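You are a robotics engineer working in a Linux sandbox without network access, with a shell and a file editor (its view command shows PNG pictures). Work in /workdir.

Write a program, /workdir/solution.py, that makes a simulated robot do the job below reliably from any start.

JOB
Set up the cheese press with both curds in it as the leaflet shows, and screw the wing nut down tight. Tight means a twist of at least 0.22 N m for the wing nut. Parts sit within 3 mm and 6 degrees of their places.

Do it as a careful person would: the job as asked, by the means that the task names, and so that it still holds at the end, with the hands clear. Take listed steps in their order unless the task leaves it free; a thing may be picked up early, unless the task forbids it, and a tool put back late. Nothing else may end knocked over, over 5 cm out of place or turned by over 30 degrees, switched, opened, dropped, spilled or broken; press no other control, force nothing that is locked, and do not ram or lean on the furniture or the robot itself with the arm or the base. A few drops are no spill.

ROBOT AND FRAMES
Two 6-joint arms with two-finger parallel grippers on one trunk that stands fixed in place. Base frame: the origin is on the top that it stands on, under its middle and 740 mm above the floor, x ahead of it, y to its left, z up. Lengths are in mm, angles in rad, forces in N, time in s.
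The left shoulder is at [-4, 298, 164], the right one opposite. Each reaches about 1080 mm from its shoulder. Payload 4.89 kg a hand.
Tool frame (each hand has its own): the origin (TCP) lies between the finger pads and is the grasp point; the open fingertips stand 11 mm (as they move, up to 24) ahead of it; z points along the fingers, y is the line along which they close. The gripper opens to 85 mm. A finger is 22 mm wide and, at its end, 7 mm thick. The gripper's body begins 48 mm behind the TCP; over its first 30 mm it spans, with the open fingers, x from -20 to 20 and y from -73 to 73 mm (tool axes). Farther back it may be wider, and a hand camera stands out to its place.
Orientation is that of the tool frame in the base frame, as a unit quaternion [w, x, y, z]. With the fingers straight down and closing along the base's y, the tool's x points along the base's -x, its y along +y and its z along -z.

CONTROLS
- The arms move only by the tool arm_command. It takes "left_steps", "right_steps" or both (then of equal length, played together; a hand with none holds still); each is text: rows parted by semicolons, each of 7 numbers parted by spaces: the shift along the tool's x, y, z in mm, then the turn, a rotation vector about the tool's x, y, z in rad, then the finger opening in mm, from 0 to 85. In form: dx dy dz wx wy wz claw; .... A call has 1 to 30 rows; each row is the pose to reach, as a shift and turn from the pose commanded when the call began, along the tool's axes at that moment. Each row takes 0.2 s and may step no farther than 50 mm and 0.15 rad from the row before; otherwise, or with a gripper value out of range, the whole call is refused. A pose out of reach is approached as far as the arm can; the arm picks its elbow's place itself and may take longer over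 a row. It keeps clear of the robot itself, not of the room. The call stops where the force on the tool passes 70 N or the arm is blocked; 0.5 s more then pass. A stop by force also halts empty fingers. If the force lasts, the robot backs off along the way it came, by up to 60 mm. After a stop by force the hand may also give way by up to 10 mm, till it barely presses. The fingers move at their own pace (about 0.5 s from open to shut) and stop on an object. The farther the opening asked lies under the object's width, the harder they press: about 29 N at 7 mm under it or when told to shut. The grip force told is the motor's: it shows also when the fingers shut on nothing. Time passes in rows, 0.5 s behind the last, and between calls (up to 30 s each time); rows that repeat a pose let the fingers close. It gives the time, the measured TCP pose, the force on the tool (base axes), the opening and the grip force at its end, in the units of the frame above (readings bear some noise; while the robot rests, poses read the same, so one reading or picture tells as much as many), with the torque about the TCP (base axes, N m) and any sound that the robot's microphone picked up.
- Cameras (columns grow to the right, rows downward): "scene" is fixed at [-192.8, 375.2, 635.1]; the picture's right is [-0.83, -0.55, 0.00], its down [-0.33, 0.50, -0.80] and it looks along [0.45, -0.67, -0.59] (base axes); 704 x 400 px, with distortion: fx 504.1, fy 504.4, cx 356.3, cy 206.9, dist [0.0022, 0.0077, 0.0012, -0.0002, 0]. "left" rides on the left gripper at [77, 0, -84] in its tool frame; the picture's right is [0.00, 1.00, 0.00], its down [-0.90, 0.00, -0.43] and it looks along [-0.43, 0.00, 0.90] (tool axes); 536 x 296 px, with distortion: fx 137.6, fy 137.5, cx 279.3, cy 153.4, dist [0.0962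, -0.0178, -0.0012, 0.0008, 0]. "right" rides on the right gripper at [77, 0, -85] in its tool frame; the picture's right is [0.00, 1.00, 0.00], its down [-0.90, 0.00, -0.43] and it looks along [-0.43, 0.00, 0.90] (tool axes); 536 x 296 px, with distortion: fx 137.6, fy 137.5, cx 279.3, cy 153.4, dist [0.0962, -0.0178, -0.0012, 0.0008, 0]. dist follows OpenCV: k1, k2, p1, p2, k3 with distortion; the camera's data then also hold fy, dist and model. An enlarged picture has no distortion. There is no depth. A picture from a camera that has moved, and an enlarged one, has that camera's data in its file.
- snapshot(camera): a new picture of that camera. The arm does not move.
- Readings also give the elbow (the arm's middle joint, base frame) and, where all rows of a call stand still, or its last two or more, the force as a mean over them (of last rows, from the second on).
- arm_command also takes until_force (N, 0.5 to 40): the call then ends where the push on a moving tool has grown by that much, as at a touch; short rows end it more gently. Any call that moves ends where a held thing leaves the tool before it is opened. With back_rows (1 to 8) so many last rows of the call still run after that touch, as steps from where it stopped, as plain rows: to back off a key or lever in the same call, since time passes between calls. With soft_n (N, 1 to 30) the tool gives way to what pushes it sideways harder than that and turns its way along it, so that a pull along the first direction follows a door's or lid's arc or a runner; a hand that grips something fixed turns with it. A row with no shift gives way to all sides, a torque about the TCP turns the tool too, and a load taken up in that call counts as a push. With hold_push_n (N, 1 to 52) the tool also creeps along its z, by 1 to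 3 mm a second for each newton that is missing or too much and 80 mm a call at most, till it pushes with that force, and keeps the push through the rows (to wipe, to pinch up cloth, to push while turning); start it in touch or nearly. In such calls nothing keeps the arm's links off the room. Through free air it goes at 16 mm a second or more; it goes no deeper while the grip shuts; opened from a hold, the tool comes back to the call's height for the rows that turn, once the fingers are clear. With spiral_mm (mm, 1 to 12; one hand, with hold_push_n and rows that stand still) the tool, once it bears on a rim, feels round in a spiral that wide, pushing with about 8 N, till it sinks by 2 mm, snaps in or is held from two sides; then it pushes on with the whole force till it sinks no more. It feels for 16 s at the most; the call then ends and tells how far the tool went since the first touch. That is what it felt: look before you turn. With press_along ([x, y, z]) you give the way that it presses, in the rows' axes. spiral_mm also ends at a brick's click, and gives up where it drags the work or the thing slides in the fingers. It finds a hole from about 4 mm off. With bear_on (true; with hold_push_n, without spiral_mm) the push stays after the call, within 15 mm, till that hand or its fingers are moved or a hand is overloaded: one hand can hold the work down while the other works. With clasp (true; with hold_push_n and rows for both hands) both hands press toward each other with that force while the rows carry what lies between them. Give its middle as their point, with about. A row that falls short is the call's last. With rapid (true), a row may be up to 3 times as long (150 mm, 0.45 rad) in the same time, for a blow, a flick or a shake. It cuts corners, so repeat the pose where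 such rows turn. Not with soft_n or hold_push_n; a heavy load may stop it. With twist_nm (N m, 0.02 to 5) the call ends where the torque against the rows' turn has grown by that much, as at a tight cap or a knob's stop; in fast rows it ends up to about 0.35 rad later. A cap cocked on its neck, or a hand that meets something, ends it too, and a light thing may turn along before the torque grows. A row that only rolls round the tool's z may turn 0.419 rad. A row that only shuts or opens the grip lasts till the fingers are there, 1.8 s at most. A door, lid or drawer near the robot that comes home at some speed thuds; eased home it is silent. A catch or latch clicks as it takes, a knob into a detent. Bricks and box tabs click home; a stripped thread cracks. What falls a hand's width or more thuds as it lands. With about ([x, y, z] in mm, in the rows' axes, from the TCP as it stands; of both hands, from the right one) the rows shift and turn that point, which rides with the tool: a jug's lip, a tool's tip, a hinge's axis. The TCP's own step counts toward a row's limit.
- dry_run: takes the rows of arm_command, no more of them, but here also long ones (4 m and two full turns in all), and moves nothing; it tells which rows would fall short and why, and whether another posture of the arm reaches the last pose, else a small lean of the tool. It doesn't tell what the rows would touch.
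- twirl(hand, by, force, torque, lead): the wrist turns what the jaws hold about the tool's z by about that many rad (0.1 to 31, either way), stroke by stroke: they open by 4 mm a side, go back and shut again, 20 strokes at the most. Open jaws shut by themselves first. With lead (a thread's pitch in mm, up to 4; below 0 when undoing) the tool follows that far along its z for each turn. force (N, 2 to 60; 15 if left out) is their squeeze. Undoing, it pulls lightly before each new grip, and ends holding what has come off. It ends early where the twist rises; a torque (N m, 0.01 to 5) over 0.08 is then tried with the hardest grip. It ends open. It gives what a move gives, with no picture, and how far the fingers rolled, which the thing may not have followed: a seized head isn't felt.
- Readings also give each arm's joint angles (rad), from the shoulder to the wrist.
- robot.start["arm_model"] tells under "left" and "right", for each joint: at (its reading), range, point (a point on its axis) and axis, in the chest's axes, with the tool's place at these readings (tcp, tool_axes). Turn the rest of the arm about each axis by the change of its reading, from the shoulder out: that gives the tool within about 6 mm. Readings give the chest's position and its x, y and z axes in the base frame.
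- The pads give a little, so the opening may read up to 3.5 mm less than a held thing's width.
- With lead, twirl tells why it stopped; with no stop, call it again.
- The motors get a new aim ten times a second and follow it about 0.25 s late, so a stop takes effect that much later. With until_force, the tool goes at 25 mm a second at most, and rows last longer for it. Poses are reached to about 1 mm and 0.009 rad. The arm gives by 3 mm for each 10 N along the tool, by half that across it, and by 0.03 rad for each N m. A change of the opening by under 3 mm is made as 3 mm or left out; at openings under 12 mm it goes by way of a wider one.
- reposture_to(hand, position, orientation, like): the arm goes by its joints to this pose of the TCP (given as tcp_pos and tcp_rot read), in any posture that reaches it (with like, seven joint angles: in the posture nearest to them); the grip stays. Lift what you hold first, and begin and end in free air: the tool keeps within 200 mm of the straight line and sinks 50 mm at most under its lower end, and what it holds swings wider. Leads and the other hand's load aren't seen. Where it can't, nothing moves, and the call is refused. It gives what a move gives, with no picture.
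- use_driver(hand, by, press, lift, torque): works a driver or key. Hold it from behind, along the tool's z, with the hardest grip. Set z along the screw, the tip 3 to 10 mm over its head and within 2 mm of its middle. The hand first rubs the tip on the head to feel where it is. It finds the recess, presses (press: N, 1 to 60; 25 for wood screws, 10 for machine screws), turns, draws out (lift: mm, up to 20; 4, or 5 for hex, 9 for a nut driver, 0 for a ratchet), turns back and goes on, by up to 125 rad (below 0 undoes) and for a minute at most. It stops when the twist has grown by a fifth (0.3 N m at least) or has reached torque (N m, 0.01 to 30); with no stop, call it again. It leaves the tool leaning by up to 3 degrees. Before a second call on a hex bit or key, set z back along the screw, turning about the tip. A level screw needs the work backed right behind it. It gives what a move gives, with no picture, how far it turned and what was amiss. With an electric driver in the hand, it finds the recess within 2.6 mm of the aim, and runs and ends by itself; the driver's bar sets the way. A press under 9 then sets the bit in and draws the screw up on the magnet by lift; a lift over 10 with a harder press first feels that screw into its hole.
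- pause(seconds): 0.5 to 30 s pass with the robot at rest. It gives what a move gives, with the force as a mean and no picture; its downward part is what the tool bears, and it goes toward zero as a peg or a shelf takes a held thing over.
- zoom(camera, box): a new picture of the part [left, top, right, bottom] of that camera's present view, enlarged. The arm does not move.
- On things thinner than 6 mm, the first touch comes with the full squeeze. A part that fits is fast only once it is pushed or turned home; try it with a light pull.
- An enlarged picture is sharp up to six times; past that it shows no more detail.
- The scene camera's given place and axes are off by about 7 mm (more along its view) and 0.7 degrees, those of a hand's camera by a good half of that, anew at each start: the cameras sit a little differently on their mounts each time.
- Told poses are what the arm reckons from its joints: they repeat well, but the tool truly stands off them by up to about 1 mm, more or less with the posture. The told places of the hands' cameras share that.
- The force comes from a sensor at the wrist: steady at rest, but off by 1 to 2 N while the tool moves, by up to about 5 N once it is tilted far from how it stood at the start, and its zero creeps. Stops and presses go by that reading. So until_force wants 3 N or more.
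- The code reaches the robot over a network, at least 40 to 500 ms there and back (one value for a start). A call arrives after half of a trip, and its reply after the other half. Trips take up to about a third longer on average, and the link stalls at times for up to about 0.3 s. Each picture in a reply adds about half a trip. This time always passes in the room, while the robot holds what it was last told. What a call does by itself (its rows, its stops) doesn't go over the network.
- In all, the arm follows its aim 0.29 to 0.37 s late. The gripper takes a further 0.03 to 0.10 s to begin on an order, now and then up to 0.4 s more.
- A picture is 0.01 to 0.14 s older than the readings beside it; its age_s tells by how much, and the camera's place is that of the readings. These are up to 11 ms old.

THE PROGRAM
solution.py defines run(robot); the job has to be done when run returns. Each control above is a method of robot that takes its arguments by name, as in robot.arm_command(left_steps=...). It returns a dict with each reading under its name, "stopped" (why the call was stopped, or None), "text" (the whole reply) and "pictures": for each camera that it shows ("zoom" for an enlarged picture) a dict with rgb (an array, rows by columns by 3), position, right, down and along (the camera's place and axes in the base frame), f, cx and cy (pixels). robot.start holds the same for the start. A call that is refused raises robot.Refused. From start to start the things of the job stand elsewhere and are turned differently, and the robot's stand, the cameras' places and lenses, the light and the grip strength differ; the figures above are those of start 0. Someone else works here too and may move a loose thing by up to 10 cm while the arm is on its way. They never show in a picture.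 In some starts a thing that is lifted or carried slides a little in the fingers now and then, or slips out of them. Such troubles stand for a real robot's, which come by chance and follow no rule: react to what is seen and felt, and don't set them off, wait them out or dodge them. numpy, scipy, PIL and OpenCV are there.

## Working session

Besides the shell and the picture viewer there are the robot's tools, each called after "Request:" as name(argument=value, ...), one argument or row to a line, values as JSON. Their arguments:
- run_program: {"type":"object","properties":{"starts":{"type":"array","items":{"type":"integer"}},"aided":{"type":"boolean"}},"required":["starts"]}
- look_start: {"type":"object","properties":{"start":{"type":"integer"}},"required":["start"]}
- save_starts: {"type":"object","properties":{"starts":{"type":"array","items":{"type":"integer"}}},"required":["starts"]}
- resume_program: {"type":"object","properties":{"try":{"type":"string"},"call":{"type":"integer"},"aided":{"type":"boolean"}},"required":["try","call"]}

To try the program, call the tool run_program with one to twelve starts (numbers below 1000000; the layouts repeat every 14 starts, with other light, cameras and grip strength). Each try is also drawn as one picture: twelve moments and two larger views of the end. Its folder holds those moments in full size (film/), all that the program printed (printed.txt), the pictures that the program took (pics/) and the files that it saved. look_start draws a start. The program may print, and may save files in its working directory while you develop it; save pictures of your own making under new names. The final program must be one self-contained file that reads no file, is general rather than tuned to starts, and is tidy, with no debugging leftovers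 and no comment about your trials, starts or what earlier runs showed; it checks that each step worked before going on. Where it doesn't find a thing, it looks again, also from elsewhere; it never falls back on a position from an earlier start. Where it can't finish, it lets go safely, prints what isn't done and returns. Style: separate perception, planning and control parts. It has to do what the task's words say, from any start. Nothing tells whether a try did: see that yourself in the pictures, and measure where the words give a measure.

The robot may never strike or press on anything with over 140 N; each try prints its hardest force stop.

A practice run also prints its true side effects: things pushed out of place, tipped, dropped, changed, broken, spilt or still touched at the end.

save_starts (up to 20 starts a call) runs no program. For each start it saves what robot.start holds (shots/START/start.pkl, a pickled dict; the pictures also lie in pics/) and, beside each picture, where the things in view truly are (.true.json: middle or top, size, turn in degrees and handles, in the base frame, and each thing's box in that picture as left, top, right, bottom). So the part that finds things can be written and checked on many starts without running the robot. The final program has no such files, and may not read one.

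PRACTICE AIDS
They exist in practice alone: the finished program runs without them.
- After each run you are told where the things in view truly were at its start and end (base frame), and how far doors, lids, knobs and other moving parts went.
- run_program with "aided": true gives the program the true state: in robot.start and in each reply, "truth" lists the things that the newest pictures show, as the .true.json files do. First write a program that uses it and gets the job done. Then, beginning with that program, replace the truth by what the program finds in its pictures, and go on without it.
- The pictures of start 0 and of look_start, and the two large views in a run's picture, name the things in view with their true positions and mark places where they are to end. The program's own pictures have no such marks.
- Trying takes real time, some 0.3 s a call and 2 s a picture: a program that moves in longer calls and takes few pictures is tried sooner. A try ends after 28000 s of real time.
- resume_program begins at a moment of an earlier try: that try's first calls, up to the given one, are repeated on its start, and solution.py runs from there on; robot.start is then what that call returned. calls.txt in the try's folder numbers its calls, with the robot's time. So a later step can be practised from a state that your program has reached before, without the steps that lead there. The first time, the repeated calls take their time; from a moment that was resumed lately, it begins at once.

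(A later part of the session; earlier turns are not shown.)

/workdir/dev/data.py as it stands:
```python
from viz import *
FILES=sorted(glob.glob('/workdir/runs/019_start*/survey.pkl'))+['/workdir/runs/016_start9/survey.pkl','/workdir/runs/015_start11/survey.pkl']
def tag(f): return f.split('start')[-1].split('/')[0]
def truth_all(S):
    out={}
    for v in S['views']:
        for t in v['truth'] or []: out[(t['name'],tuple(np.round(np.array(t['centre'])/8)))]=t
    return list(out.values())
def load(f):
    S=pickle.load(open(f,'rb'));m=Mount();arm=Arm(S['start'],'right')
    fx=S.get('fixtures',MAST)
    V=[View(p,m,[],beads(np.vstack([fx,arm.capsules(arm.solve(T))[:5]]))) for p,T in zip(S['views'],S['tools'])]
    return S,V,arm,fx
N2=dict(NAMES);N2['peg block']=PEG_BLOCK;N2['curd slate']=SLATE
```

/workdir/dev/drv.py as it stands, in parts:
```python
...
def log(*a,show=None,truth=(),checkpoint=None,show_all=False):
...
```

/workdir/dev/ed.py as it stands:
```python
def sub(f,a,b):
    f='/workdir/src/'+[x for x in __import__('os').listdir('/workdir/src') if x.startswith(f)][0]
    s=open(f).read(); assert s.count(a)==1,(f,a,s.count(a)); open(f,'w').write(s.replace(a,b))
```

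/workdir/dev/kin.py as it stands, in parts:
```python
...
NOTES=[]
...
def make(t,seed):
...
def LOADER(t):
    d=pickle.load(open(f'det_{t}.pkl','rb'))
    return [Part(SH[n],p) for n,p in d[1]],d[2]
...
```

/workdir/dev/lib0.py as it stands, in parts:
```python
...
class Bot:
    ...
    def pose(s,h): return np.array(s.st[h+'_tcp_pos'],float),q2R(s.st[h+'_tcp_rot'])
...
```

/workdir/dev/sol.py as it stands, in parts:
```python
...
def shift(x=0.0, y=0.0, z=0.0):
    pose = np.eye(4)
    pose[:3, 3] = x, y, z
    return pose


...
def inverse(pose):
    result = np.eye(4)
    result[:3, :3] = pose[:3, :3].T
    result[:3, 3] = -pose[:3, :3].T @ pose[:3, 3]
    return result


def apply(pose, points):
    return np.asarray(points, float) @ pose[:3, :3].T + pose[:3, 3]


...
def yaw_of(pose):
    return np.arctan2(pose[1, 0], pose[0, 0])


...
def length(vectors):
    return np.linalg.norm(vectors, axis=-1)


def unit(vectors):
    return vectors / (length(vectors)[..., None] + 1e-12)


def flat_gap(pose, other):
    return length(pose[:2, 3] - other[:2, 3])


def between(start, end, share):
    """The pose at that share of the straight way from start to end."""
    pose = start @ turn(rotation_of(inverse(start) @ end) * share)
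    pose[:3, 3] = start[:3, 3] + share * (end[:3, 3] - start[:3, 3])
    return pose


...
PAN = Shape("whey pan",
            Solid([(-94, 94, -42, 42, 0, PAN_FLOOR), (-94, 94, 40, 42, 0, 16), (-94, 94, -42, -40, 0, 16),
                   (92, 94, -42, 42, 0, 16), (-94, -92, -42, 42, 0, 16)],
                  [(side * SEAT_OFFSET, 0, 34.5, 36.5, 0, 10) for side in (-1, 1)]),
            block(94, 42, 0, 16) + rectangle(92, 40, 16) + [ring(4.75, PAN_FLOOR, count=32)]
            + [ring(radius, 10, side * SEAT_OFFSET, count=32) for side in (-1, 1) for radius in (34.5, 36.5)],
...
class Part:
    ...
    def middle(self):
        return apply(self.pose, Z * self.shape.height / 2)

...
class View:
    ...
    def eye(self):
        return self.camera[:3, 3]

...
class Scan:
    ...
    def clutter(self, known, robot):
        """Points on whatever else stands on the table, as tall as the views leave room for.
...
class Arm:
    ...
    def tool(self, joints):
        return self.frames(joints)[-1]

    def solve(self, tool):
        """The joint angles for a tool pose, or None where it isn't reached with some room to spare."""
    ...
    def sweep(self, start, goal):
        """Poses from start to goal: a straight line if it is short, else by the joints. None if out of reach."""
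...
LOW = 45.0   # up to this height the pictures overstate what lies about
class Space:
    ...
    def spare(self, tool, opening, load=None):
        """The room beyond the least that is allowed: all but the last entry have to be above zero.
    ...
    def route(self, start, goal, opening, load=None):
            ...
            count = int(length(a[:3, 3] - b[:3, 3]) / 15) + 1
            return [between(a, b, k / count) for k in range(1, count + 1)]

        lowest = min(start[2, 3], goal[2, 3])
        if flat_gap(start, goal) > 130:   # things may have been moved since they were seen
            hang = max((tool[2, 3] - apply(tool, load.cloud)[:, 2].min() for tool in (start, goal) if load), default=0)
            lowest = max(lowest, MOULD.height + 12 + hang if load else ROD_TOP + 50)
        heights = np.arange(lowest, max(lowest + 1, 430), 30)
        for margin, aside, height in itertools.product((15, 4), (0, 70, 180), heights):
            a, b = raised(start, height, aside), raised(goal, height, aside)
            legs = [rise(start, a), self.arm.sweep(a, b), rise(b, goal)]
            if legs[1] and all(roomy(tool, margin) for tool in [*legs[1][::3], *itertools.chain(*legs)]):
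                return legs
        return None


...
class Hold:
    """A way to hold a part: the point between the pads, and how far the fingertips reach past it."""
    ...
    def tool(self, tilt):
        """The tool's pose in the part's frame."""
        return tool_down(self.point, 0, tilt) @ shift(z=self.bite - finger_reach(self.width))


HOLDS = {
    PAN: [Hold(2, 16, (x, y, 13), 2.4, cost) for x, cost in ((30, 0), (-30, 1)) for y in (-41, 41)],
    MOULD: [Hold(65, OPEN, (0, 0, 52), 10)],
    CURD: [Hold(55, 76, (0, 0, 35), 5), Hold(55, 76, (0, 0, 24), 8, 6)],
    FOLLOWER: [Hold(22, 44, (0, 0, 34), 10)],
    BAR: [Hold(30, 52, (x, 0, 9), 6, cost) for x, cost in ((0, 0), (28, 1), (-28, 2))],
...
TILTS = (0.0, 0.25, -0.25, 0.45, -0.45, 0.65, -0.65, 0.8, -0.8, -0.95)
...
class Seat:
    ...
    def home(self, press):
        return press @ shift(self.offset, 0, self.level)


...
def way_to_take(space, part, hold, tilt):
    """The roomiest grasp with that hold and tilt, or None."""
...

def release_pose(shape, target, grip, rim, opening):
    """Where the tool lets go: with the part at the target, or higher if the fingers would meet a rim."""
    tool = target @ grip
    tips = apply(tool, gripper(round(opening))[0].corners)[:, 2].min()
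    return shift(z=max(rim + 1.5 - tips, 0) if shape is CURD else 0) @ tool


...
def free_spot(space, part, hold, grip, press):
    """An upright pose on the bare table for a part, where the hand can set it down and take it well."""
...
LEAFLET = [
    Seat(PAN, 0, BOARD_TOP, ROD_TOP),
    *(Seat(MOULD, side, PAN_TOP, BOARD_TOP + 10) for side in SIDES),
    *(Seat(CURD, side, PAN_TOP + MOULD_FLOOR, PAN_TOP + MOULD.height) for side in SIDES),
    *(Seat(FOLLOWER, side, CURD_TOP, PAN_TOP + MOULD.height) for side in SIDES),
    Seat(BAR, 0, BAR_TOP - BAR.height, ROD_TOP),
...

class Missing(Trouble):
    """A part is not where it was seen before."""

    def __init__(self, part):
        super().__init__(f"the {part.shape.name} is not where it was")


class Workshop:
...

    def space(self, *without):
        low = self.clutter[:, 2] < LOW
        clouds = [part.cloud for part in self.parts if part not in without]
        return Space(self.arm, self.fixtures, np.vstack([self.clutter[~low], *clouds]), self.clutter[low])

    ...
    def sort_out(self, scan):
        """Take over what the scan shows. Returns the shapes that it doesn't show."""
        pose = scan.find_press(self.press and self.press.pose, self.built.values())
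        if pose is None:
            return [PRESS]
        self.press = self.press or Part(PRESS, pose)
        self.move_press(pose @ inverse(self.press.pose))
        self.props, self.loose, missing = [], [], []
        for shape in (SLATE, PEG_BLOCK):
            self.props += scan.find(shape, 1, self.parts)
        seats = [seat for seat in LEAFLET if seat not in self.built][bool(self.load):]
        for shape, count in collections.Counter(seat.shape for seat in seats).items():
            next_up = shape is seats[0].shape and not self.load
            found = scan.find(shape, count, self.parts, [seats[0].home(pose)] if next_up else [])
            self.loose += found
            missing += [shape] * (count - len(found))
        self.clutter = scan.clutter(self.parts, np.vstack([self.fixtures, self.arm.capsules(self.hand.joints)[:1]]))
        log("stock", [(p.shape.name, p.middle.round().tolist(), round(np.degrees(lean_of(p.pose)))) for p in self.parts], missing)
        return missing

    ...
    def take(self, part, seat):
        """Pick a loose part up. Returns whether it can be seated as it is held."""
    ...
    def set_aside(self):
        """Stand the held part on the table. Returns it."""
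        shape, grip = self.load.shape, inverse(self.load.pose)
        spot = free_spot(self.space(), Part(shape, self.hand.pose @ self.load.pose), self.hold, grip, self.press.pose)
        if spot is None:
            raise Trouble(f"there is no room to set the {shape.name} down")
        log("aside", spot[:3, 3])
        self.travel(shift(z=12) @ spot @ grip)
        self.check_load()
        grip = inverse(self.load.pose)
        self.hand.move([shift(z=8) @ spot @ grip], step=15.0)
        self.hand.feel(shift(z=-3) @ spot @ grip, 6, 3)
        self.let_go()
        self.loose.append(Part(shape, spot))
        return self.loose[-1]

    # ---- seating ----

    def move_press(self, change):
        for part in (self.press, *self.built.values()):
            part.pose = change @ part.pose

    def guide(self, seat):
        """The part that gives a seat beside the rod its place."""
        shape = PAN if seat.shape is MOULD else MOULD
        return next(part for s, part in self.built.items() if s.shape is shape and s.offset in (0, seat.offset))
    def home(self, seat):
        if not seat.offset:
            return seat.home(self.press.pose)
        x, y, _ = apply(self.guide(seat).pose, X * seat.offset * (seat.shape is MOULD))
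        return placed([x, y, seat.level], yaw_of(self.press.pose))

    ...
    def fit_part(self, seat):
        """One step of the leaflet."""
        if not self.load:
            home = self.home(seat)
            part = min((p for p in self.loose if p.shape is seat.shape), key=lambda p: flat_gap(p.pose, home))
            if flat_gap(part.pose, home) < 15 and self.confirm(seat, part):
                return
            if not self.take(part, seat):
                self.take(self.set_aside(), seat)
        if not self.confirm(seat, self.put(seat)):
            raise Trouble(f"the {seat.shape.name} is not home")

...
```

```bash
cd /workdir && cat src/s1a_fit.py; cat dev/kin.py dev/drv.py dev/mk.py dev/whole.py; cat dev/k1.txt dev/k2.txt
```

```text
# ======================================================================================
# PERCEPTION
# ======================================================================================

def camera_pose(picture):
    """The camera's pose as the robot tells it."""
    u, _, v = np.linalg.svd(np.array([picture[key] for key in ("right", "down", "along")]).T)
    pose = shift(*picture["position"])
    pose[:3, :3] = u @ v
    return pose


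@dataclass
class Mount:
    """How the camera truly sits, relative to its told pose."""
    error: np.ndarray = field(default_factory=lambda: np.eye(4))


class View:
    """A picture without distortion.

    What is known to stand in its way is given as screens, (solid, pose) pairs, and as balls.
    """

    def __init__(self, picture, mount, screens=(), balls=None):
        self.rgb, self.told, self.mount = picture["rgb"], camera_pose(picture), mount
        self.focal, self.centre = picture["f"], np.array([picture["cx"], picture["cy"]]) - 0.5
        self.screens = list(screens)
        self.open = np.zeros(self.rgb.shape[:2], np.uint8)
        self.open[3:-3, 3:-3] = 1
        if balls:
            self.cover(*balls)
        smooth = cv2.GaussianBlur(self.rgb.astype(np.float32), (0, 0), 0.9)
        red, green, blue = np.log(smooth + 4).transpose(2, 0, 1)
        self.tints = np.dstack([red - green, blue - green, green])
        channels = smooth @ np.array([[0.4, 0.4, 0.4], [1, -1, 0], [0.35, 0.35, -0.7]], np.float32).T
        level = cv2.GaussianBlur(channels[..., 0], (0, 0), 5)[..., None] + 30
        self.slopes = [cv2.Sobel(channels, -1, dx, 1 - dx) / (8 * level) for dx in (1, 0)]
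        self.grain = float(np.percentile(np.hypot(*map(length, self.slopes)), 35))

    @property
    def camera(self):
        return self.told @ self.mount.error

    @property
    def eye(self):
        return self.camera[:3, 3]

    def project(self, points):
        local = apply(inverse(self.camera), points)
        return local[..., :2] / np.maximum(local[..., 2:], 1) * self.focal + self.centre

    def rays(self, pixels):
        flat = (np.asarray(pixels, float) - self.centre) / self.focal
        return np.concatenate([flat, np.ones_like(flat[..., :1])], axis=-1) @ self.camera[:3, :3].T

    def cover(self, centres, radii):
        height, width = self.open.shape
        rays = unit(self.rays(np.dstack(np.meshgrid(np.arange(1.5, width, 4), np.arange(1.5, height, 4)))))
        offsets = centres - self.eye
        clear = (rays @ offsets.T < np.sqrt(np.maximum(length(offsets) ** 2 - radii ** 2, 0))).all(axis=2)
        self.open &= np.kron(clear, np.ones((4, 4), np.uint8))[:height, :width]

    def sample(self, points):
        """The pixels (rows, columns) at which the points show, and whether they do."""
        pixels = np.rint(self.project(points)).astype(int).clip(0, np.array(self.open.shape[::-1]) - 1)
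        index = pixels[..., 1], pixels[..., 0]
        return index, self.open[index] > 0

    def sees(self, points, screens=()):
        return self.sample(points)[1] & ~hidden(points, self.eye, [*self.screens, *screens])

    def edges(self, pixels, normals, reach):
        """Offsets (px) and weights of the clearest edges that cross each normal."""
        steps = np.arange(-reach, reach + 0.1, 0.5)
        grid = (pixels[:, None] + steps[:, None] * normals[:, None]).astype(np.float32)
        dx, dy = (cv2.remap(slope, grid[..., 0], grid[..., 1], cv2.INTER_CUBIC) for slope in self.slopes)
        nx, ny = normals.T[..., None, None]
        across, along = length(dx * nx + dy * ny), length(dy * nx - dx * ny)
        before, middle, after = across[:, :-2], across[:, 1:-1], across[:, 2:]
        clear = np.maximum(middle - 1.5 * along[:, 1:-1] - self.grain, 0)
        weight = np.where((middle > before) & (middle >= after), clear / (clear + 0.006 + self.grain), 0)
        offset = steps[1:-1] + 0.25 * (after - before) / np.maximum(2 * middle - before - after, 1e-9)
        best = np.argsort(-weight, axis=1)[:, :8]
        return np.take_along_axis(offset, best, 1).clip(-reach, reach), np.take_along_axis(weight, best, 1)


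def hidden(points, eye, screens, grow=1.0):
    """Which points lie behind one of the (solid, pose) pairs."""
    result = np.zeros(len(points), bool)
    for solid, pose in screens:
        back = inverse(pose)
        result |= solid.hides(apply(back, points), apply(back, eye), grow)
    return result


class Trace:
    """A shape's outline in a view and the edges found near it, measured in mm across the line of sight."""

    def __init__(self, shape, pose, view, screens, reach):
        points, tangents = shape.outline(apply(inverse(pose), view.eye))
        points, tangents = apply(pose, points), tangents @ pose[:3, :3].T
        seen = view.sees(points, screens)
        self.points, tangents = points[seen], tangents[seen]
        if not seen.any():
            return
        camera = view.camera
        pixels = view.project(self.points)
        normals = unit(view.project(self.points + 0.1 * tangents) - pixels) @ np.array([[0, 1], [-1, 0]])
        self.pixel = apply(inverse(camera), self.points)[:, 2] / view.focal
        recede = -(normals * (pixels - view.centre)).sum(axis=1) / view.focal
        self.gradient = np.c_[normals, recede] @ camera[:3, :3].T
        offsets, self.weights = view.edges(pixels, normals, int(np.clip(reach / self.pixel.min(), 5, 90)))
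        self.offsets = offsets * self.pixel[:, None]

    def jacobian(self, frame):
        """How the outline moves with shifts along the frame's axes and turns about them."""
        return np.hstack([self.gradient @ frame[:3, :3],
                          np.cross(self.points - frame[:3, 3], self.gradient) @ frame[:3, :3]])


class Evidence:
    """Several traces as one problem, linear in the unknowns."""

    def __init__(self, traces, jacobians):
        self.jacobian = np.vstack(jacobians)
        self.offsets, self.weights = (np.vstack([getattr(t, key) for t in traces]) for key in ("offsets", "weights"))
        self.sigma = np.hypot(0.9 * np.concatenate([t.pixel for t in traces]), 0.15)

    def agreement(self, change, widen=1.0):
        misses = self.offsets - (self.jacobian @ change)[:, None]
        return self.weights * np.exp(-0.5 * (misses / (widen * self.sigma[:, None])) ** 2)

    def search(self, slack):
        """The best change within the slack, by a swarm that draws together."""
        random = np.random.default_rng(0)
        rows = np.arange(len(self.sigma))
        scatter = length(self.jacobian * slack)
        bins = np.linspace(-4, 4, 241)
        swarm = random.normal(size=(2500, len(slack))) * 1.2
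        for spread in (0.3, 0.2, 0.13, 0.08, 0.05, 0.03, 0.02):
            width = np.hypot(self.sigma, 0.7 * spread * scatter)
            span = scatter + self.sigma
            misses = self.offsets[:, None] - (bins * span[:, None])[..., None]
            table = (self.weights[:, None] * np.exp(-0.5 * (misses / width[:, None, None]) ** 2)).max(axis=2)
            cells = np.rint(((swarm * slack) @ self.jacobian.T / span + 4) * 30).astype(int).clip(0, 240)
            score = table[rows, cells].mean(axis=1) - 0.004 * (swarm ** 2).sum(axis=1)
            best = swarm[np.argsort(-score)[:30]]
            swarm = np.vstack([best, np.repeat(best, 25, axis=0) + random.normal(size=(750, len(slack))) * spread])
        return best[0] * slack

    def settle(self, slack, done):
        """The change that brings the outline onto its nearest edges; done is the change made so far."""
        change = np.zeros(len(slack))
        scaled = self.jacobian * slack
        for widen in (2.0, 1.6, 1.3, 1.0, 1.0):
            agreement = self.agreement(change, widen)
            nearest = agreement.argmax(axis=1)[:, None]
            weight = np.take_along_axis(agreement, nearest, 1)[:, 0] / self.sigma ** 2 / 3
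            target = np.take_along_axis(self.offsets, nearest, 1)[:, 0]
            change = slack * np.linalg.solve(scaled.T * weight @ scaled + np.eye(len(slack)),
                                             scaled.T * weight @ target - done / np.maximum(slack, 1e-9))
        return change


def nudged(pose, frame, change):
    return frame @ shift(*change[:3]) @ turn(change[3:]) @ inverse(frame) @ pose


def fit(shape, pose, views, slack, frame=None, screens=()):
    """Fit a shape's outline to the views, starting at pose.

    slack tells how far it may shift along and turn about the axes of frame (by default the base's
    axes at the part's middle). Returns the pose and the share of the outline that lies on edges.
    """
    slack, done = np.array(slack, float), np.zeros(6)
    if frame is None:
        frame = shift(*apply(pose, Z * shape.height / 2))
    wide = 3 * (length(slack[:3]) + length(slack[3:]) * shape.radius / 2)
    for reach in (wide, 2.0, 1.0, 1.0):
        traces = [t for t in (Trace(shape, pose, view, screens, reach) for view in views) if len(t.points)]
        if sum(len(t.points) for t in traces) < 20:
            return pose, 0.0
        evidence = Evidence(traces, [t.jacobian(frame) for t in traces])
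        change = evidence.search(slack) if reach is wide else evidence.settle(slack, done)
        pose, done = nudged(pose, frame, change), done + change
    return pose, float(evidence.agreement(change, 1.3).max(axis=1).mean())


def calibrate(mount, sightings):
    """Correct the camera's mount so that parts fit in all their views at once.

    sightings are (part, its views, its slack). The parts' poses are corrected too. Returns the fit's quality.
    """
    slack = np.concatenate([[4, 4, 4, 0.007, 0.007, 0.007], *(own for _, _, own in sightings)])
    done = np.zeros(len(slack))
    for round_ in range(6):
        traces, jacobians = [], []
        for k, (part, views, _) in enumerate(sightings, 1):
            for view in views:
                seen = part.pose
                if round_ < 2:
                    loose = np.array([4, 4, 2, 0, 0, 0.02 * bool(part.shape.period)]) / (1 + 2 * round_)
                    seen, quality = fit(part.shape, seen, [view], loose)
                    if quality < 0.35:
                        continue
                trace = Trace(part.shape, seen, view, (), 1.5)
                if len(trace.points) < 20:
                    continue
                jacobian = np.zeros((len(trace.points), len(slack)))
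                jacobian[:, :6] = -trace.jacobian(view.camera)
                jacobian[:, 6 * k:6 * k + 6] = trace.jacobian(shift(*part.pose[:3, 3]))
                if round_ < 2:
                    moved = trace.points - apply(part.pose @ inverse(seen), trace.points)
                    trace.offsets = np.tile((moved * trace.gradient).sum(axis=1)[:, None], trace.offsets.shape[1])
                    trace.pixel = trace.pixel + 3.0 / (1 + 4 * round_)
                traces.append(trace)
                jacobians.append(jacobian)
        if not traces:
            return 0.0
        evidence = Evidence(traces, jacobians)
        change = evidence.settle(slack, done)
        done += change
        mount.error = mount.error @ shift(*change[:3]) @ turn(change[3:6])
        for k, (part, _, _) in enumerate(sightings, 1):
            part.pose = nudged(part.pose, shift(*part.pose[:3, 3]), change[6 * k:6 * k + 6])
    return float(evidence.agreement(change, 1.3).max(axis=1).mean())
"""offline planner test: no physics, no pictures"""
import sys,re
from drv import *
import drv
from data import FILES,tag
sol.log=lambda *a,**k: (NOTES.append(' '.join(map(fmt,a))) if a[0] in('aside','no route') or (a[0]=='grasp' and (a[3]>1 or a[2].cost)) else None)
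NOTES=[]
class KHand(Hand):
    def __init__(s,arm):
        s.arm=arm;s.aim=s.pose=tool_down([480,-300,380],0);s.opening=s.width=85;s.holding=False;s.force=s.torque=np.zeros(3);s.rowsn=0
    def play(s,poses,**o):
        for p in poses:
            if s.arm.solve(p) is None: NOTES.append('UNREACH '+ps(p));break
        s.rowsn+=len(poses);s.aim=s.pose=poses[-1]
    def move(s,*legs,step=40.):
        path=[s.aim]
        for leg in legs: path+=paced(path[-1],leg,step)
        s.play(path)
    def set_fingers(s,o): s.opening=s.width=o
    def grip(s,w): s.opening=w-8;s.width=w;s.holding=True;return True
    def cradle(s,w): s.opening=s.width=w-5.3;s.holding=True;return True
    def feel(s,goal,speed,force=4.): s.play([goal]);return False
class K(Workshop):
    def look(s,*a,**k): return None
    def refit(s,*a,**k): pass
    def check_load(s,**k): pass
    def take_stock(s): s.survey(SURVEY)
    def stroke(s,nut,sweep,before):
        if sweep<PI-.01: NOTES.append('sweep %.2f'%sweep)
        s.hand.play([screwed(s.hand.aim,nut.pose,sweep)]);nut.pose=screwed(nut.pose,nut.pose,sweep);return .35*(nut.pose[2,3]<WASHER_TOP)
FX=pickle.load(open('../runs/025_start10/state_103_trouble.pkl','rb'))
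def make(t,seed):
    parts,clutter=LOADER(t)
    w=K.__new__(K);w.arm=Arm(FX['start'],'right');w.hand=KHand(w.arm);w.fixtures=FX['fixtures'];w.clutter=clutter;w.built={};w.load=w.hold=None;w.overview=[]
    w.press=[p for p in parts if p.shape is PRESS][0];w.props=[p for p in parts if p.shape in(SLATE,PEG_BLOCK)];w.loose=[p for p in parts if p.shape in HOLDS]
    rs=np.random.default_rng(seed)
    if seed:
        for k in range(3):
            p=[w.press,*w.loose][rs.integers(len(w.loose)+1) if k else 0]
            if abs(p.pose[2,3])>3 or lean_of(p.pose)>.05: continue
            other=cKDTree(np.vstack([clutter]+[q.cloud for q in parts if q is not p])[:,:2])
            for _ in range(60):
                a=rs.uniform(0,2*PI);d=rs.uniform(30,100);T=shift(d*np.cos(a),d*np.sin(a))@p.pose@turn(Z*rs.uniform(-.4,.4));c=apply(T,p.shape.cloud)[:,:2]
                if other.query(c)[0].min()>8 and length(c-[60,-420]).min()>85 and length(c).min()>70 and c[:,0].min()>20:
                    p.pose=T;NOTES.append('moved %s to %s'%(p.shape.name,T[:2,3].round()));break
    return w
def LOADER(t):
    d=pickle.load(open(f'det_{t}.pkl','rb'))
    return [Part(SH[n],p) for n,p in d[1]],d[2]
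if __name__=='__main__':
  for seed in map(int,sys.argv[1].split(',')):
    for t in (sys.argv[2:] or map(tag,FILES)):
        NOTES.clear();w=make(t,seed);t0=time.time();res='ok'
        try:
            for seat in LEAFLET: w.fit_part(seat)
            w.tighten()
        except Trouble as e: res='FAIL %s: %s'%(seat.shape.name,e)
        keep=NOTES if res!='ok' else [n for n in NOTES if not n.startswith(('grasp','moved'))]
        print('layout',int(t)%14,'tag',t,'seed',seed,res,'cpu %.0f'%(time.time()-t0),'rows',w.hand.rowsn,'|',' ; '.join(re.sub(r'Hold\(.*cost=([\d.]+)\)',r'h\1',n) for n in keep[-7:]),flush=True)
"""dev driver: logging, overlays, checkpoints"""
import sys; sys.path.insert(0,'/workdir/dev')
import sol, pickle, os, time, traceback
from viz import *
from rec import Rec
LOG=[sys.stdout];R=[None];T0=time.time()
SH={s.name:s for s in(PRESS,PAN,MOULD,CURD,FOLLOWER,BAR,SPRING,WASHER,NUT,SLATE,PEG_BLOCK)}
def fmt(a):
    if isinstance(a,(float,np.floating)): return '%.2f'%a
    if isinstance(a,list) and a and isinstance(a[0],tuple) and isinstance(a[0][-1],Part): return ' '.join('%.2f@%s'%(m,p.middle.round().astype(int).tolist()) for m,p in sorted(a,key=lambda e:-e[0])[:4])
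    return str(a)
def pic(v): return dict(rgb=v.rgb,position=v.told[:3,3],right=v.told[:3,0],down=v.told[:3,1],along=v.told[:3,2],f=v.focal,cx=v.centre[0]+.5,cy=v.centre[1]+.5)
def log(*a,show=None,truth=(),checkpoint=None,show_all=False):
    extra=[(t['centre'][2],t['yaw']) for t in R[0].last.get('truth') or [] if t['name'] in truth] if truth else []
    print('[#%d]'%R[0].n,*map(fmt,a),*extra,flush=True,file=LOG[0])
    if a[0] in('trouble','tight','aside','slid','no grip','no route'): print('[#%d]'%R[0].n,*map(fmt,a))
    if show:
        views,shape,pose,screens=show
        name='v%03d_%s_%s'%(R[0].n,a[0],shape.name.split()[-1])
        pickle.dump((a[0],shape.name,pose,views[0].mount.error,[(pic(v),[p for _,p in v.screens],R[0].width) for v in views]),open(name+'.pkl','wb'))
        cv2.imwrite(name+'.jpg',np.hstack([cv2.resize(overlay(v,[(shape,pose)],screens),(1072,588)) for v in views[-3:]]))
    if a[0] in('stock','built','trouble','mount'): save(R[1],a[0])
sol.log=log
def save(w,tag):
    P=lambda L:[(p.shape.name,p.pose) for p in L]
    st=dict(mount=w.mount.error,fixtures=w.fixtures,clutter=w.clutter,press=w.press and w.press.pose,loose=P(w.loose),props=P(w.props),table=w.table,hold=w.hold,depth=w.depth_error,
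        built=[(LEAFLET.index(s),p.pose) for s,p in w.built.items()],load=w.load and (w.load.shape.name,w.load.pose),aim=w.hand.aim,opening=w.hand.opening,holding=w.hand.holding,start=R[0].start0)
    if tag=='stock': st['overview']=[(pic(v),v.screens[0][1],v.open) for v in w.overview]
    pickle.dump(st,open('state_%03d_%s.pkl'%(R[0].n,tag),'wb')); print('   t=%.0f real=%.0f'%(R[0].t,time.time()-T0),file=LOG[0])
def restore(robot,f):
    st=pickle.load(open(f,'rb'));now=robot.start;robot.start=robot.start0=st['start']
    w=Workshop(robot);R[1:]=[w]
    if 'right_tcp_pos' not in now: now=robot.pause(seconds=.5)
    w.hand.note(now);w.hand.aim=st['aim'];w.mount.error=st['mount'];w.fixtures=st['fixtures'];w.clutter=st['clutter'];w.press=st['press'] is not None and Part(PRESS,st['press']) or None
    w.loose=[Part(SH[n],p) for n,p in st['loose']];w.props=[Part(SH[n],p) for n,p in st['props']];w.built={LEAFLET[k]:Part(LEAFLET[k].shape,p) for k,p in st['built']}
    w.load=st['load'] and Part(SH[st['load'][0]],st['load'][1]);w.hand.opening=st['opening'];w.hand.holding=st['holding'];w.table=st['table'];w.hold=st['hold'];w.depth_error=st.get('depth',0)
    for p,tool,op in st.get('overview',[]): w.overview.append(View(p,w.mount));w.overview[-1].open=op
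    return w
def whole(robot):
    LOG[0]=open('log.txt','w')
    R[0]=Rec(robot);R[0].start0=robot.start;init=Workshop.__init__
    def hook(self,r): init(self,r);R[1:]=[self]
    Workshop.__init__=hook
    sol.run(R[0])
def resume(robot,f,recover=False,steps=99):
    LOG[0]=open('log.txt','w')
    R[0]=Rec(robot);R[0].n=int(f.split('state_')[1][:3]);w=restore(R[0],f)
    if recover: w.recover()
    for seat in [s for s in LEAFLET if s not in w.built][:steps]: w.persist(w.fit_part,seat);log('built',seat.shape.name)
    if len(w.built)==len(LEAFLET): w.persist(w.tighten)
    w.stand_down()
class Fake:
    def __init__(s,st): s.start=st;s.n=0;s.t=0;s.width=85
def offline(f):
    R[0]=Fake(pickle.load(open(f,'rb'))['start']);return restore(R[0],f)
import sys,glob,re
src=''.join(open(f).read() for f in sorted(glob.glob('/workdir/src/s*.py')))
open('/workdir/dev/sol.py','w').write(src)
clean=''.join(l for l in src.splitlines(True) if not re.match(r'\s*log\(',l))
compile(clean,'x','exec');open('/workdir/dev/final.py','w').write(clean)
import sys; sys.path.insert(0,'/workdir/dev')
from drv import whole
def run(robot): whole(robot)
layout 0 tag 28 seed 0 ok cpu 41 rows 1528 | aside [ 260. -220.    0.]
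layout 1 tag 29 seed 0 ok cpu 39 rows 1545 | aside [ 240. -200.    0.]
layout 2 tag 30 seed 0 ok cpu 37 rows 1556 | aside [ 240. -200.    0.]
layout 3 tag 31 seed 0 ok cpu 37 rows 1533 | aside [ 200. -180.    0.]
layout 4 tag 32 seed 0 FAIL whey pan: the hand can't get at the whey pan cpu 0 rows 0 | 
layout 5 tag 33 seed 0 ok cpu 34 rows 1503 | aside [ 340. -420.    0.]
layout 6 tag 34 seed 0 FAIL spring: the hand can't get at the spring cpu 30 rows 848 | grasp follower h0.0 25.78 1.55 True ; grasp follower h0.0 37.24 2.35 True
layout 7 tag 35 seed 0 ok cpu 42 rows 1637 | aside [ 240. -200.    0.]
layout 8 tag 36 seed 0 FAIL wing nut: there is no free way for the arm cpu 36 rows 1048 | grasp cheese mould h0.0 14.32 1.56 True ; grasp follower h0.0 14.32 1.06 True ; grasp follower h0.0 25.78 1.67 True ; grasp wing nut h1 45.84 5.91 False ; aside [ 280. -260.    0.] ; no route [ 211.24 -478.13   40.26] [ 280.   -243.71   36.82]
layout 10 tag 38 seed 0 ok cpu 46 rows 1562 | aside [ 280. -260.    0.]
layout 12 tag 40 seed 0 FAIL spring: the hand can't get at the spring cpu 29 rows 856 | grasp follower h0.0 14.32 1.12 True ; grasp follower h0.0 37.24 2.56 True
layout 13 tag 41 seed 0 ok cpu 35 rows 1512 | 
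layout 9 tag 9 seed 0 ok cpu 32 rows 1425 | 
layout 11 tag 11 seed 0 ok cpu 31 rows 1379 | 
```

```bash
cd /workdir/dev && ls ../shots ../shots/4 ../shots/4/pics; cat > lay2.py <<'EOF'
import sys
from kin import *
for t in sys.argv[1:]:
    parts,cl=LOADER(t)
    print(t,int(t)%14,[(p.shape.name,p.middle.round().astype(int).tolist(),round(np.degrees(yaw_of(p.pose)))) for p in parts])
def plot(parts,cl,name,extra=()):
    img=np.full((1100,900,3),255,np.uint8)
    def px(p): return (int(450-(p[1]+230)*0.9*1.0),int(1000-(p[0]+100)*1.2))
    def px(p): return (int(350-p[1]),int(780-p[0]))
    img=np.full((920,1150,3),255,np.uint8)
    for p in cl[np.argsort(cl[:,2])]: cv2.circle(img,px(p),3,(int(255-min(p[2],250)),200,200) if p[2]<45 else (0,0,int(min(p[2],250))),-1)
    for q in parts:
        for p in q.cloud: cv2.circle(img,px(p),1,(200,80,0),-1)
        cv2.putText(img,q.shape.name,px(q.middle),0,.45,(0,0,0),1)
    cv2.circle(img,px((60,-420)),62,(0,0,0),2);cv2.circle(img,px((0,0)),52,(0,0,0),2)
    return img
ims=[cv2.resize(plot(*LOADER(t),t),None,fx=.8,fy=.8,interpolation=cv2.INTER_AREA) for t in sys.argv[1:]]
while len(ims)%2: ims.append(ims[0]*0)
cv2.imwrite('a.png',np.vstack([np.hstack(ims[i:i+2]) for i in range(0,len(ims),2)]))
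EOF
python3 lay2.py 32 34 40 36
```

```text
../shots:
0
1
10
11
12
13
2
3
4
5
6
7
8
9

../shots/4:
pics
start.pkl

../shots/4/pics:
000_left.json
000_left.png
000_left.true.json
000_right.json
000_right.png
000_right.true.json
000_scene.json
000_scene.png
000_scene.true.json
32 4 [('press base', [398, -382, 89], 94), ('slate', [397, -207, 4], 0), ('peg block', [422, -558, 4], 174), ('whey pan', [236, -423, 8], 91), ('crossbar', [367, -665, 8], 169), ('cheese mould', [333, -93, 31], 0), ('cheese mould', [120, -282, 32], 0), ('curd', [246, -202, 21], 0), ('curd', [444, -106, 21], 0), ('follower', [317, -565, 28], 0), ('follower', [194, -566, 27], 0), ('spring', [398, -606, 17], 0), ('washer', [448, -560, 23], 0), ('wing nut', [111, -580, 11], 89)]
34 6 [('press base', [391, -192, 90], 88), ('slate', [397, -7, 4], 0), ('peg block', [427, -362, 4], 2), ('whey pan', [262, -296, 8], 97), ('crossbar', [421, -438, 8], 171), ('cheese mould', [207, 20, 31], 0), ('cheese mould', [261, -123, 31], 0), ('curd', [519, 46, 21], 0), ('curd', [318, 79, 21], 0), ('follower', [139, -272, 27], 0), ('follower', [8, -302, 27], 0), ('spring', [483, -88, 15], 0), ('washer', [453, -361, 22], 0), ('wing nut', [273, -454, 11], 130)]
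40 12 [('press base', [370, -187, 89], 90), ('slate', [414, -3, 4], 175), ('peg block', [420, -367, 4], 12), ('whey pan', [195, -156, 8], 17), ('crossbar', [399, -451, 8], 3), ('cheese mould', [363, 132, 32], 0), ('cheese mould', [253, 87, 31], 0), ('curd', [464, 0, 28], 0), ('curd', [143, 138, 19], 0), ('follower', [89, -308, 26], 0), ('follower', [225, -337, 27], 0), ('spring', [466, -125, 16], 0), ('washer', [445, -362, 22], 0), ('wing nut', [279, -459, 11], 131)]
36 8 [('press base', [402, -207, 90], 97), ('slate', [403, -20, 4], -2), ('peg block', [413, -362, 4], -2), ('whey pan', [136, -179, 8], 170), ('crossbar', [392, -447, 8], 20), ('cheese mould', [102, 35, 31], 0), ('cheese mould', [247, -12, 31], 0), ('curd', [362, 97, 21], 0), ('curd', [274, 106, 21], 0), ('follower', [169, -303, 27], 0), ('follower', [259, -351, 27], 0), ('spring', [449, -55, 23], 0), ('washer', [439, -363, 22], 0), ('wing nut', [195, -475, 10], 168)]
```

View /workdir/dev/a.png

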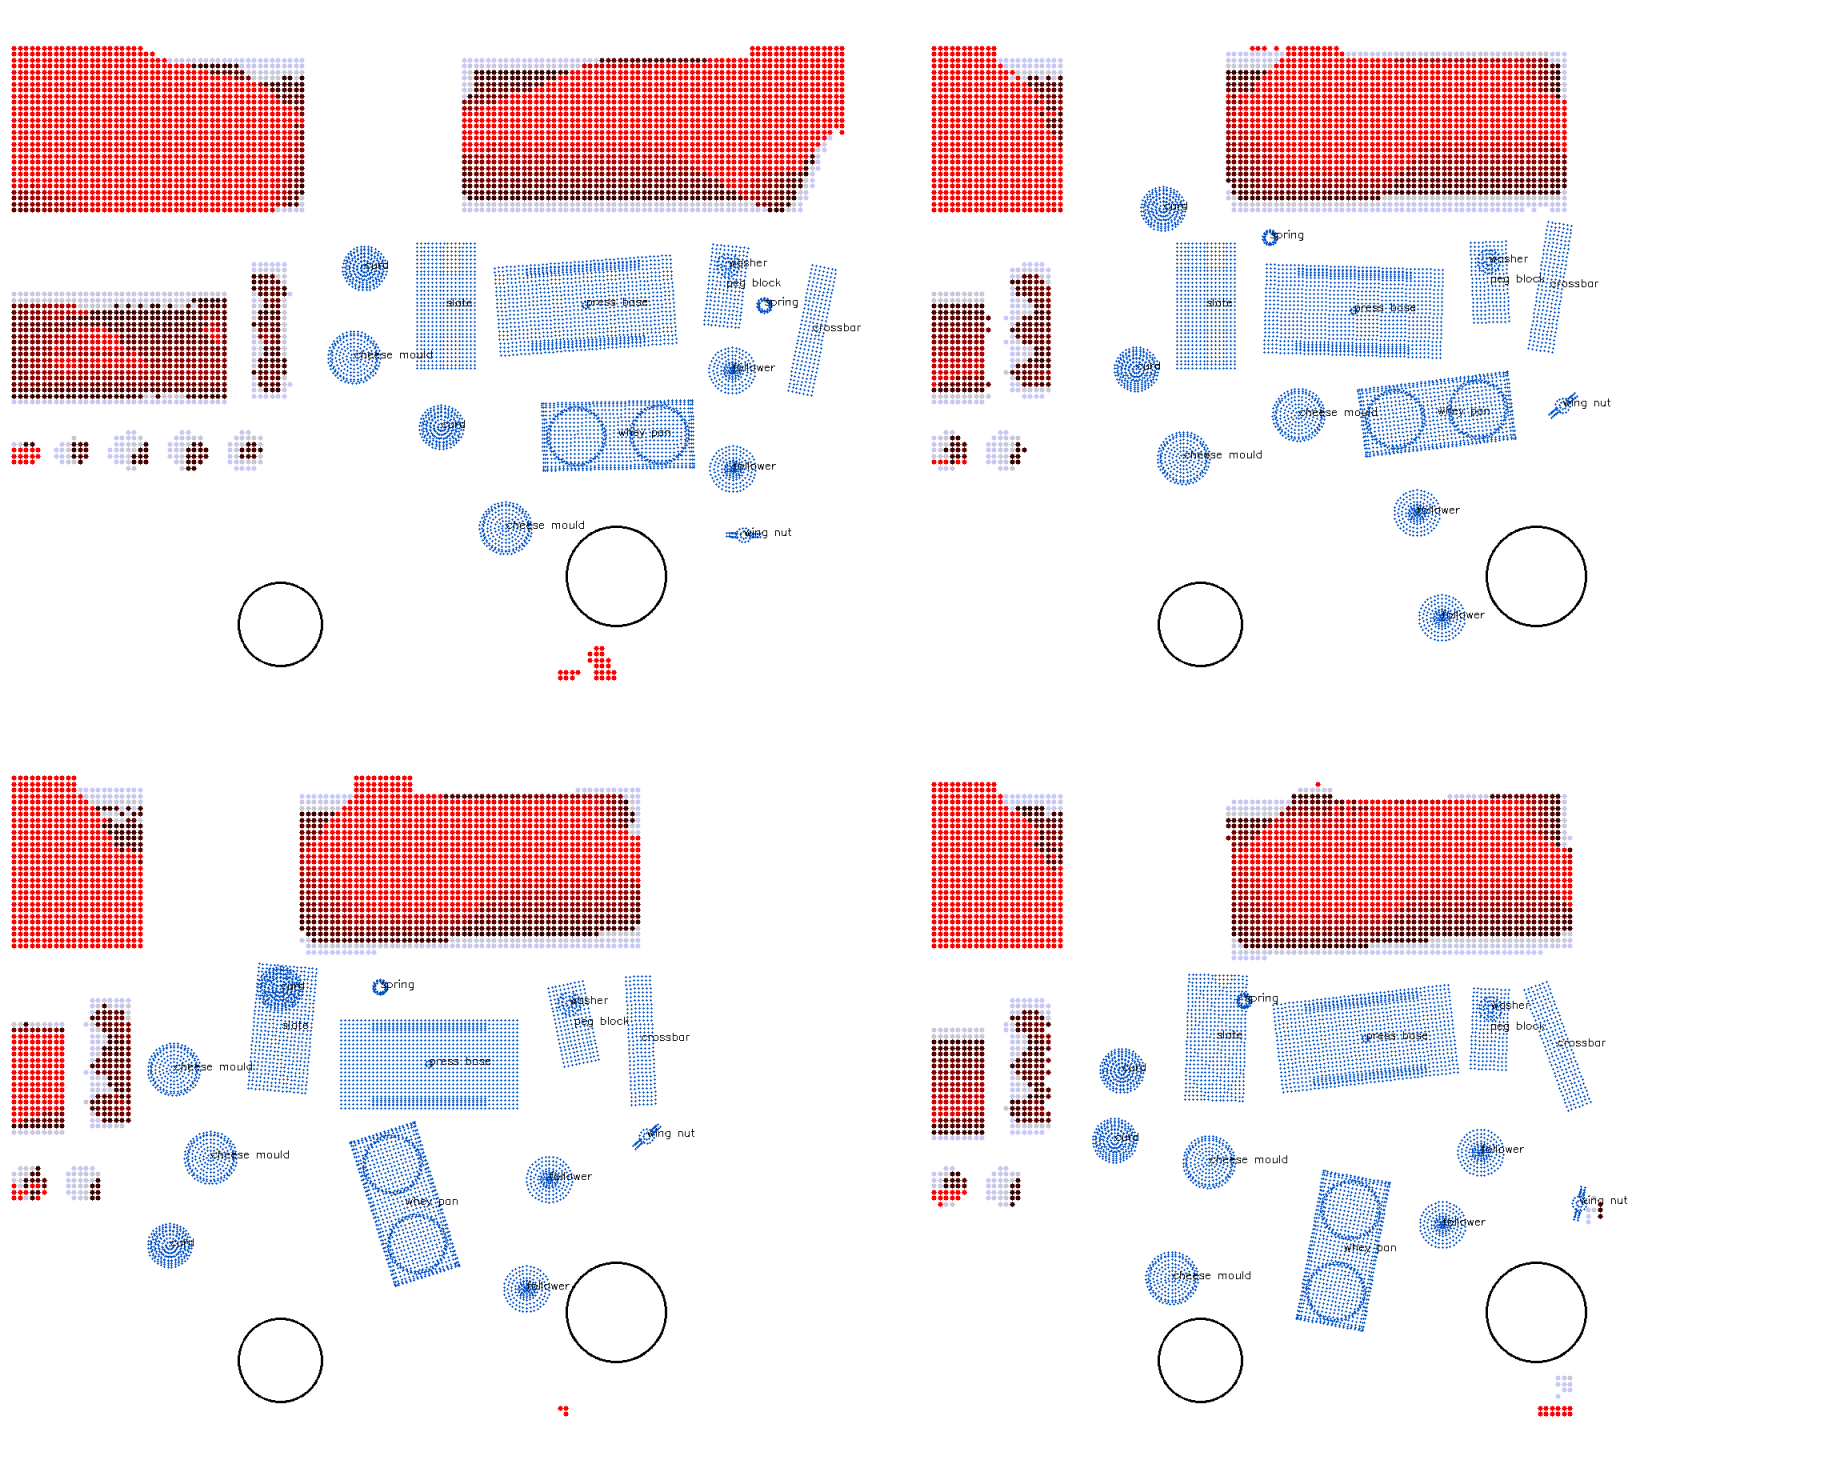

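```bash
cd /workdir/dev && cat ed.py && cat > t8.py <<'EOF'
from kin import *
w=make('36',0)
for s in LEAFLET[:-1]:
    p=min((p for p in w.loose if p.shape is s.shape),key=lambda p:0);w.loose.remove(p);w.built[s]=Part(s.shape,s.home(w.press.pose))
nut=w.loose[0]
print(w.take(nut,LEAFLET[-1]),NOTES)
sp=w.space();print('start',w.hand.aim,w.arm.solve(w.hand.aim),sp.spare(w.hand.aim,18,w.load))
grip=inverse(w.load.pose)
spot=free_spot(sp,Part(NUT,w.hand.pose@w.load.pose),w.hold,grip,w.press.pose)
g=shift(z=12)@spot@grip
print('goal',g,w.arm.solve(g),sp.spare(g,18,w.load))
for aside in(0,70,180):
  for h in (100,160,250,340):
    def raised(tool):
        offsets = (tool[:3, 3] - [w.arm.foot, np.zeros(3)]) * [1, 1, 0]
        away = unit((offsets / length(offsets)[:, None] ** 4).sum(axis=0)) * (length(offsets).min() < 330)
        return shift(*away * aside + Z * max(h - tool[2, 3], 0)) @ tool
    a,b=raised(w.hand.aim),raised(g)
    legs=[[between(w.hand.aim,a,k/8) for k in range(1,9)],w.arm.sweep(a,b),[between(b,g,k/8) for k in range(1,9)]]
    print(aside,h,[np.min([sp.spare(t,18,w.load) for t in l],axis=0).round().astype(int).tolist() if l else None for l in legs])
EOF
python3 t8.py
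```

```text
def sub(f,a,b):
    f='/workdir/src/'+[x for x in __import__('os').listdir('/workdir/src') if x.startswith(f)][0]
    s=open(f).read(); assert s.count(a)==1,(f,a,s.count(a)); open(f,'w').write(s.replace(a,b))
False ['grasp wing nut Hold(width=18, opening=36, point=(0, 0, 9), bite=2, cost=1) 45.84 5.91 False']
start [[  -0.68    0.22   -0.7   211.24]
 [   0.15    0.98    0.15 -478.13]
 [   0.72    0.     -0.7    40.26]
 [   0.      0.      0.      1.  ]] [-0.7  -0.01  2.5   1.76  1.91 -0.35] [  8.34   5.74  15.53  58.21  40.11 222.06  15.44  -0.6 ]
goal [[  -0.     -1.     -0.    280.  ]
 [  -0.7     0.     -0.72 -243.71]
 [   0.72    0.     -0.7    36.82]
 [   0.      0.      0.      1.  ]] [ 0.68  0.19  2.34  1.96  2.16 -0.71] [ 29.2    6.12  12.09  48.31 144.91 143.06  12.    30.  ]
0 100 [[2, 6, 23, 66, 41, 220, 16, 0], [14, 7, 75, 16, 51, 172, 26, 30], [29, 6, 12, 48, 144, 143, 12, 30]]
0 160 [[2, 6, 31, 73, 38, 175, 16, 3], [29, 26, 135, 61, 51, 169, 30, 30], [29, 6, 12, 48, 140, 143, 12, 30]]
0 250 [[2, 6, 42, 84, 38, 141, 16, 6], [29, 26, 224, 87, 91, 139, 30, 30], [29, 6, 12, 48, 141, 143, 12, 30]]
0 340 [[2, 7, 53, 87, 39, 134, 16, 12], [29, 26, 314, 87, 124, 132, 30, 30], [29, 6, 12, 48, 141, 143, 12, 30]]
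70 100 [[8, 14, 23, 66, 50, 216, 18, -1], [-2, -27, 71, -16, 121, 173, 16, 30], [16, -22, 12, 33, 145, 143, 12, 30]]
70 160 [[3, 14, 31, 73, 50, 216, 16, 4], [18, -4, 131, 44, 121, 173, 30, 30], [27, -9, 12, 45, 145, 143, 12, 30]]
70 250 [[1, 15, 42, 84, 53, 212, 15, 9], [29, 26, 221, 87, 146, 173, 30, 30], [29, 4, 12, 48, 145, 143, 12, 30]]
70 340 [[2, 15, 53, 87, 56, 193, 15, 15], [29, 26, 311, 87, 165, 173, 30, 30], [29, 6, 12, 48, 145, 143, 12, 30]]
180 100 [[15, 26, 23, 64, 63, 210, 20, 8], [-2, -14, 68, -50, 216, 173, 12, 30], [-3, -24, 12, 10, 145, 143, -2, 30]]
180 160 [[10, 26, 31, 70, 64, 210, 19, 8], [14, -9, 128, -25, 216, 173, 26, 30], [-4, -24, 12, 26, 145, 143, -1, 30]]
180 250 [[9, 26, 42, 84, 66, 210, 18, 16], [29, 13, 218, 36, 219, 173, 30, 30], [-4, -17, 12, 39, 145, 143, -2, 30]]
180 340 [[9, 26, 53, 87, 69, 210, 18, 20], [29, 26, 308, 87, 219, 173, 30, 30], [8, -9, 12, 46, 145, 143, 12, 30]]
```

```bash
cd /workdir/dev && cat > e1.py <<'EOF'
from ed import sub
sub('s2b','itertools.product((15, 4), (0, 70, 180), heights)','itertools.product((15, 4, 0.5), (0, 70, 180), heights)')
sub('s2b','''    PAN: [Hold(2, 16, (x, y, 13), 2.4, cost) for x, cost in ((30, 0), (-30, 1)) for y in (-41, 41)],
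''','''    PAN: [Hold(2, 16, (x, y, z), bite, cost) for y in (-41, 41)
          for x, z, bite, cost in ((30, 13, 2.4, 0), (-30, 13, 2.4, 1), (0, 12, 1.5, 2))],
''')
sub('s2b','''def release_pose(''','''def can_take(space, part):
    return any(way_to_take(space, part, hold, tilt) for tilt, hold in itertools.product(TILTS, HOLDS[part.shape]))


def release_pose(''')
sub('s4','''    def space(self, *without):
        low = self.clutter[:, 2] < LOW
        clouds = [part.cloud for part in self.parts if part not in without]
''','''    def space(self, *without, ahead=()):
        """The room among the things, without some parts. The seats ahead count as amply filled."""
        low = self.clutter[:, 2] < LOW
        clouds = [part.cloud for part in self.parts if part not in without]
        clouds += [apply(self.press.pose, 1.1 * apply(seat.home(np.eye(4)), seat.shape.cloud)) for seat in ahead]
''')
sub('s4','''        seats = [seat for seat in LEAFLET if seat not in self.built][bool(self.load):]
        for shape, count in collections.Counter(seat.shape for seat in seats).items():
''','''        seats = [seat for seat in LEAFLET if seat not in self.built]
        held = collections.Counter([self.load.shape] if self.load else [])
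        for shape, count in (collections.Counter(seat.shape for seat in seats) - held).items():
''')
sub('s4','''        spot = free_spot(self.space(), Part(shape, self.hand.pose @ self.load.pose), self.hold, grip, self.press.pose)
''','''        space = self.space(ahead=seats_before(shape))
        spot = free_spot(space, Part(shape, self.hand.pose @ self.load.pose), self.hold, grip, self.press.pose)
''')
sub('s4','''class Missing(Trouble):''','''def last_seat(shape):
    return [seat for seat in LEAFLET if seat.shape is shape][-1]


def seats_before(shape):
    return LEAFLET[:LEAFLET.index(last_seat(shape))]


class Missing(Trouble):''')
sub('s4','''    # ---- seating ----
''','''    def make_way(self, wanted):
        """Stand aside each part that keeps the hand from the wanted one, or that the growing press would shut in."""
        for part in [part for part in self.loose if part is not wanted]:
            hinders = (flat_gap(part.pose, wanted.pose) < 200 and not can_take(self.space(wanted), wanted)
                       and can_take(self.space(wanted, part), wanted))
            shut_in = (flat_gap(part.pose, self.press.pose) < 220
                       and not can_take(self.space(part, ahead=seats_before(part.shape)), part))
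            if (hinders or shut_in) and can_take(self.space(part), part):
                log("aside", part.shape.name, hinders, shut_in)
                self.take(part, last_seat(part.shape))
                self.set_aside()

    # ---- seating ----
''')
sub('s4','''        """One step of the leaflet."""
        if not self.load:
''','''        """One step of the leaflet."""
        if self.load and self.load.shape is not seat.shape:
            self.set_aside()
        if not self.load:
''')
sub('s4','''                return
            if not self.take(part, seat):''','''                return
            self.make_way(part)
            if not self.take(part, seat):''')
EOF
python3 e1.py && python3 mk.py && export OMP_NUM_THREADS=1 && (python3 kin.py 0 32 34 28 29 30 31 33 > k1.txt & python3 kin.py 0 40 36 35 38 41 9 11 > k2.txt; wait; cat k1.txt k2.txt)
```

```text
layout 4 tag 32 seed 0 ok cpu 54 rows 1630 | aside [180. -80.   0.] ; aside [ 240. -200.    0.]
layout 6 tag 34 seed 0 ok cpu 48 rows 1548 | aside spring False True ; aside [440. 100.   0.] ; aside [ 340. -460.    0.]
layout 0 tag 28 seed 0 ok cpu 46 rows 1528 | aside [ 260. -220.    0.]
layout 1 tag 29 seed 0 ok cpu 40 rows 1545 | aside [ 240. -200.    0.]
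layout 2 tag 30 seed 0 ok cpu 39 rows 1556 | aside [ 240. -200.    0.]
layout 3 tag 31 seed 0 ok cpu 44 rows 1533 | aside [ 200. -180.    0.]
layout 5 tag 33 seed 0 ok cpu 39 rows 1503 | aside [ 340. -420.    0.]
layout 12 tag 40 seed 0 ok cpu 50 rows 1541 | aside spring False True ; aside [260. -20.   0.] ; aside [ 340. -460.    0.]
layout 8 tag 36 seed 0 ok cpu 46 rows 1539 | aside [ 280. -260.    0.]
layout 7 tag 35 seed 0 ok cpu 48 rows 1637 | aside [ 240. -200.    0.]
layout 10 tag 38 seed 0 ok cpu 48 rows 1562 | aside [ 280. -260.    0.]
layout 13 tag 41 seed 0 ok cpu 38 rows 1512 | 
layout 9 tag 9 seed 0 ok cpu 33 rows 1425 | 
layout 11 tag 11 seed 0 ok cpu 36 rows 1379 | 
```

```bash
cd /workdir && cp dev/whole.py solution.py && df -h /workdir | tail -1 && free -g | head -2
```

```text
/dev/vda        252G  3.1G   79G   4% /
               total        used        free      shared  buff/cache   available
Mem:               3           0           3           0           0           3
```

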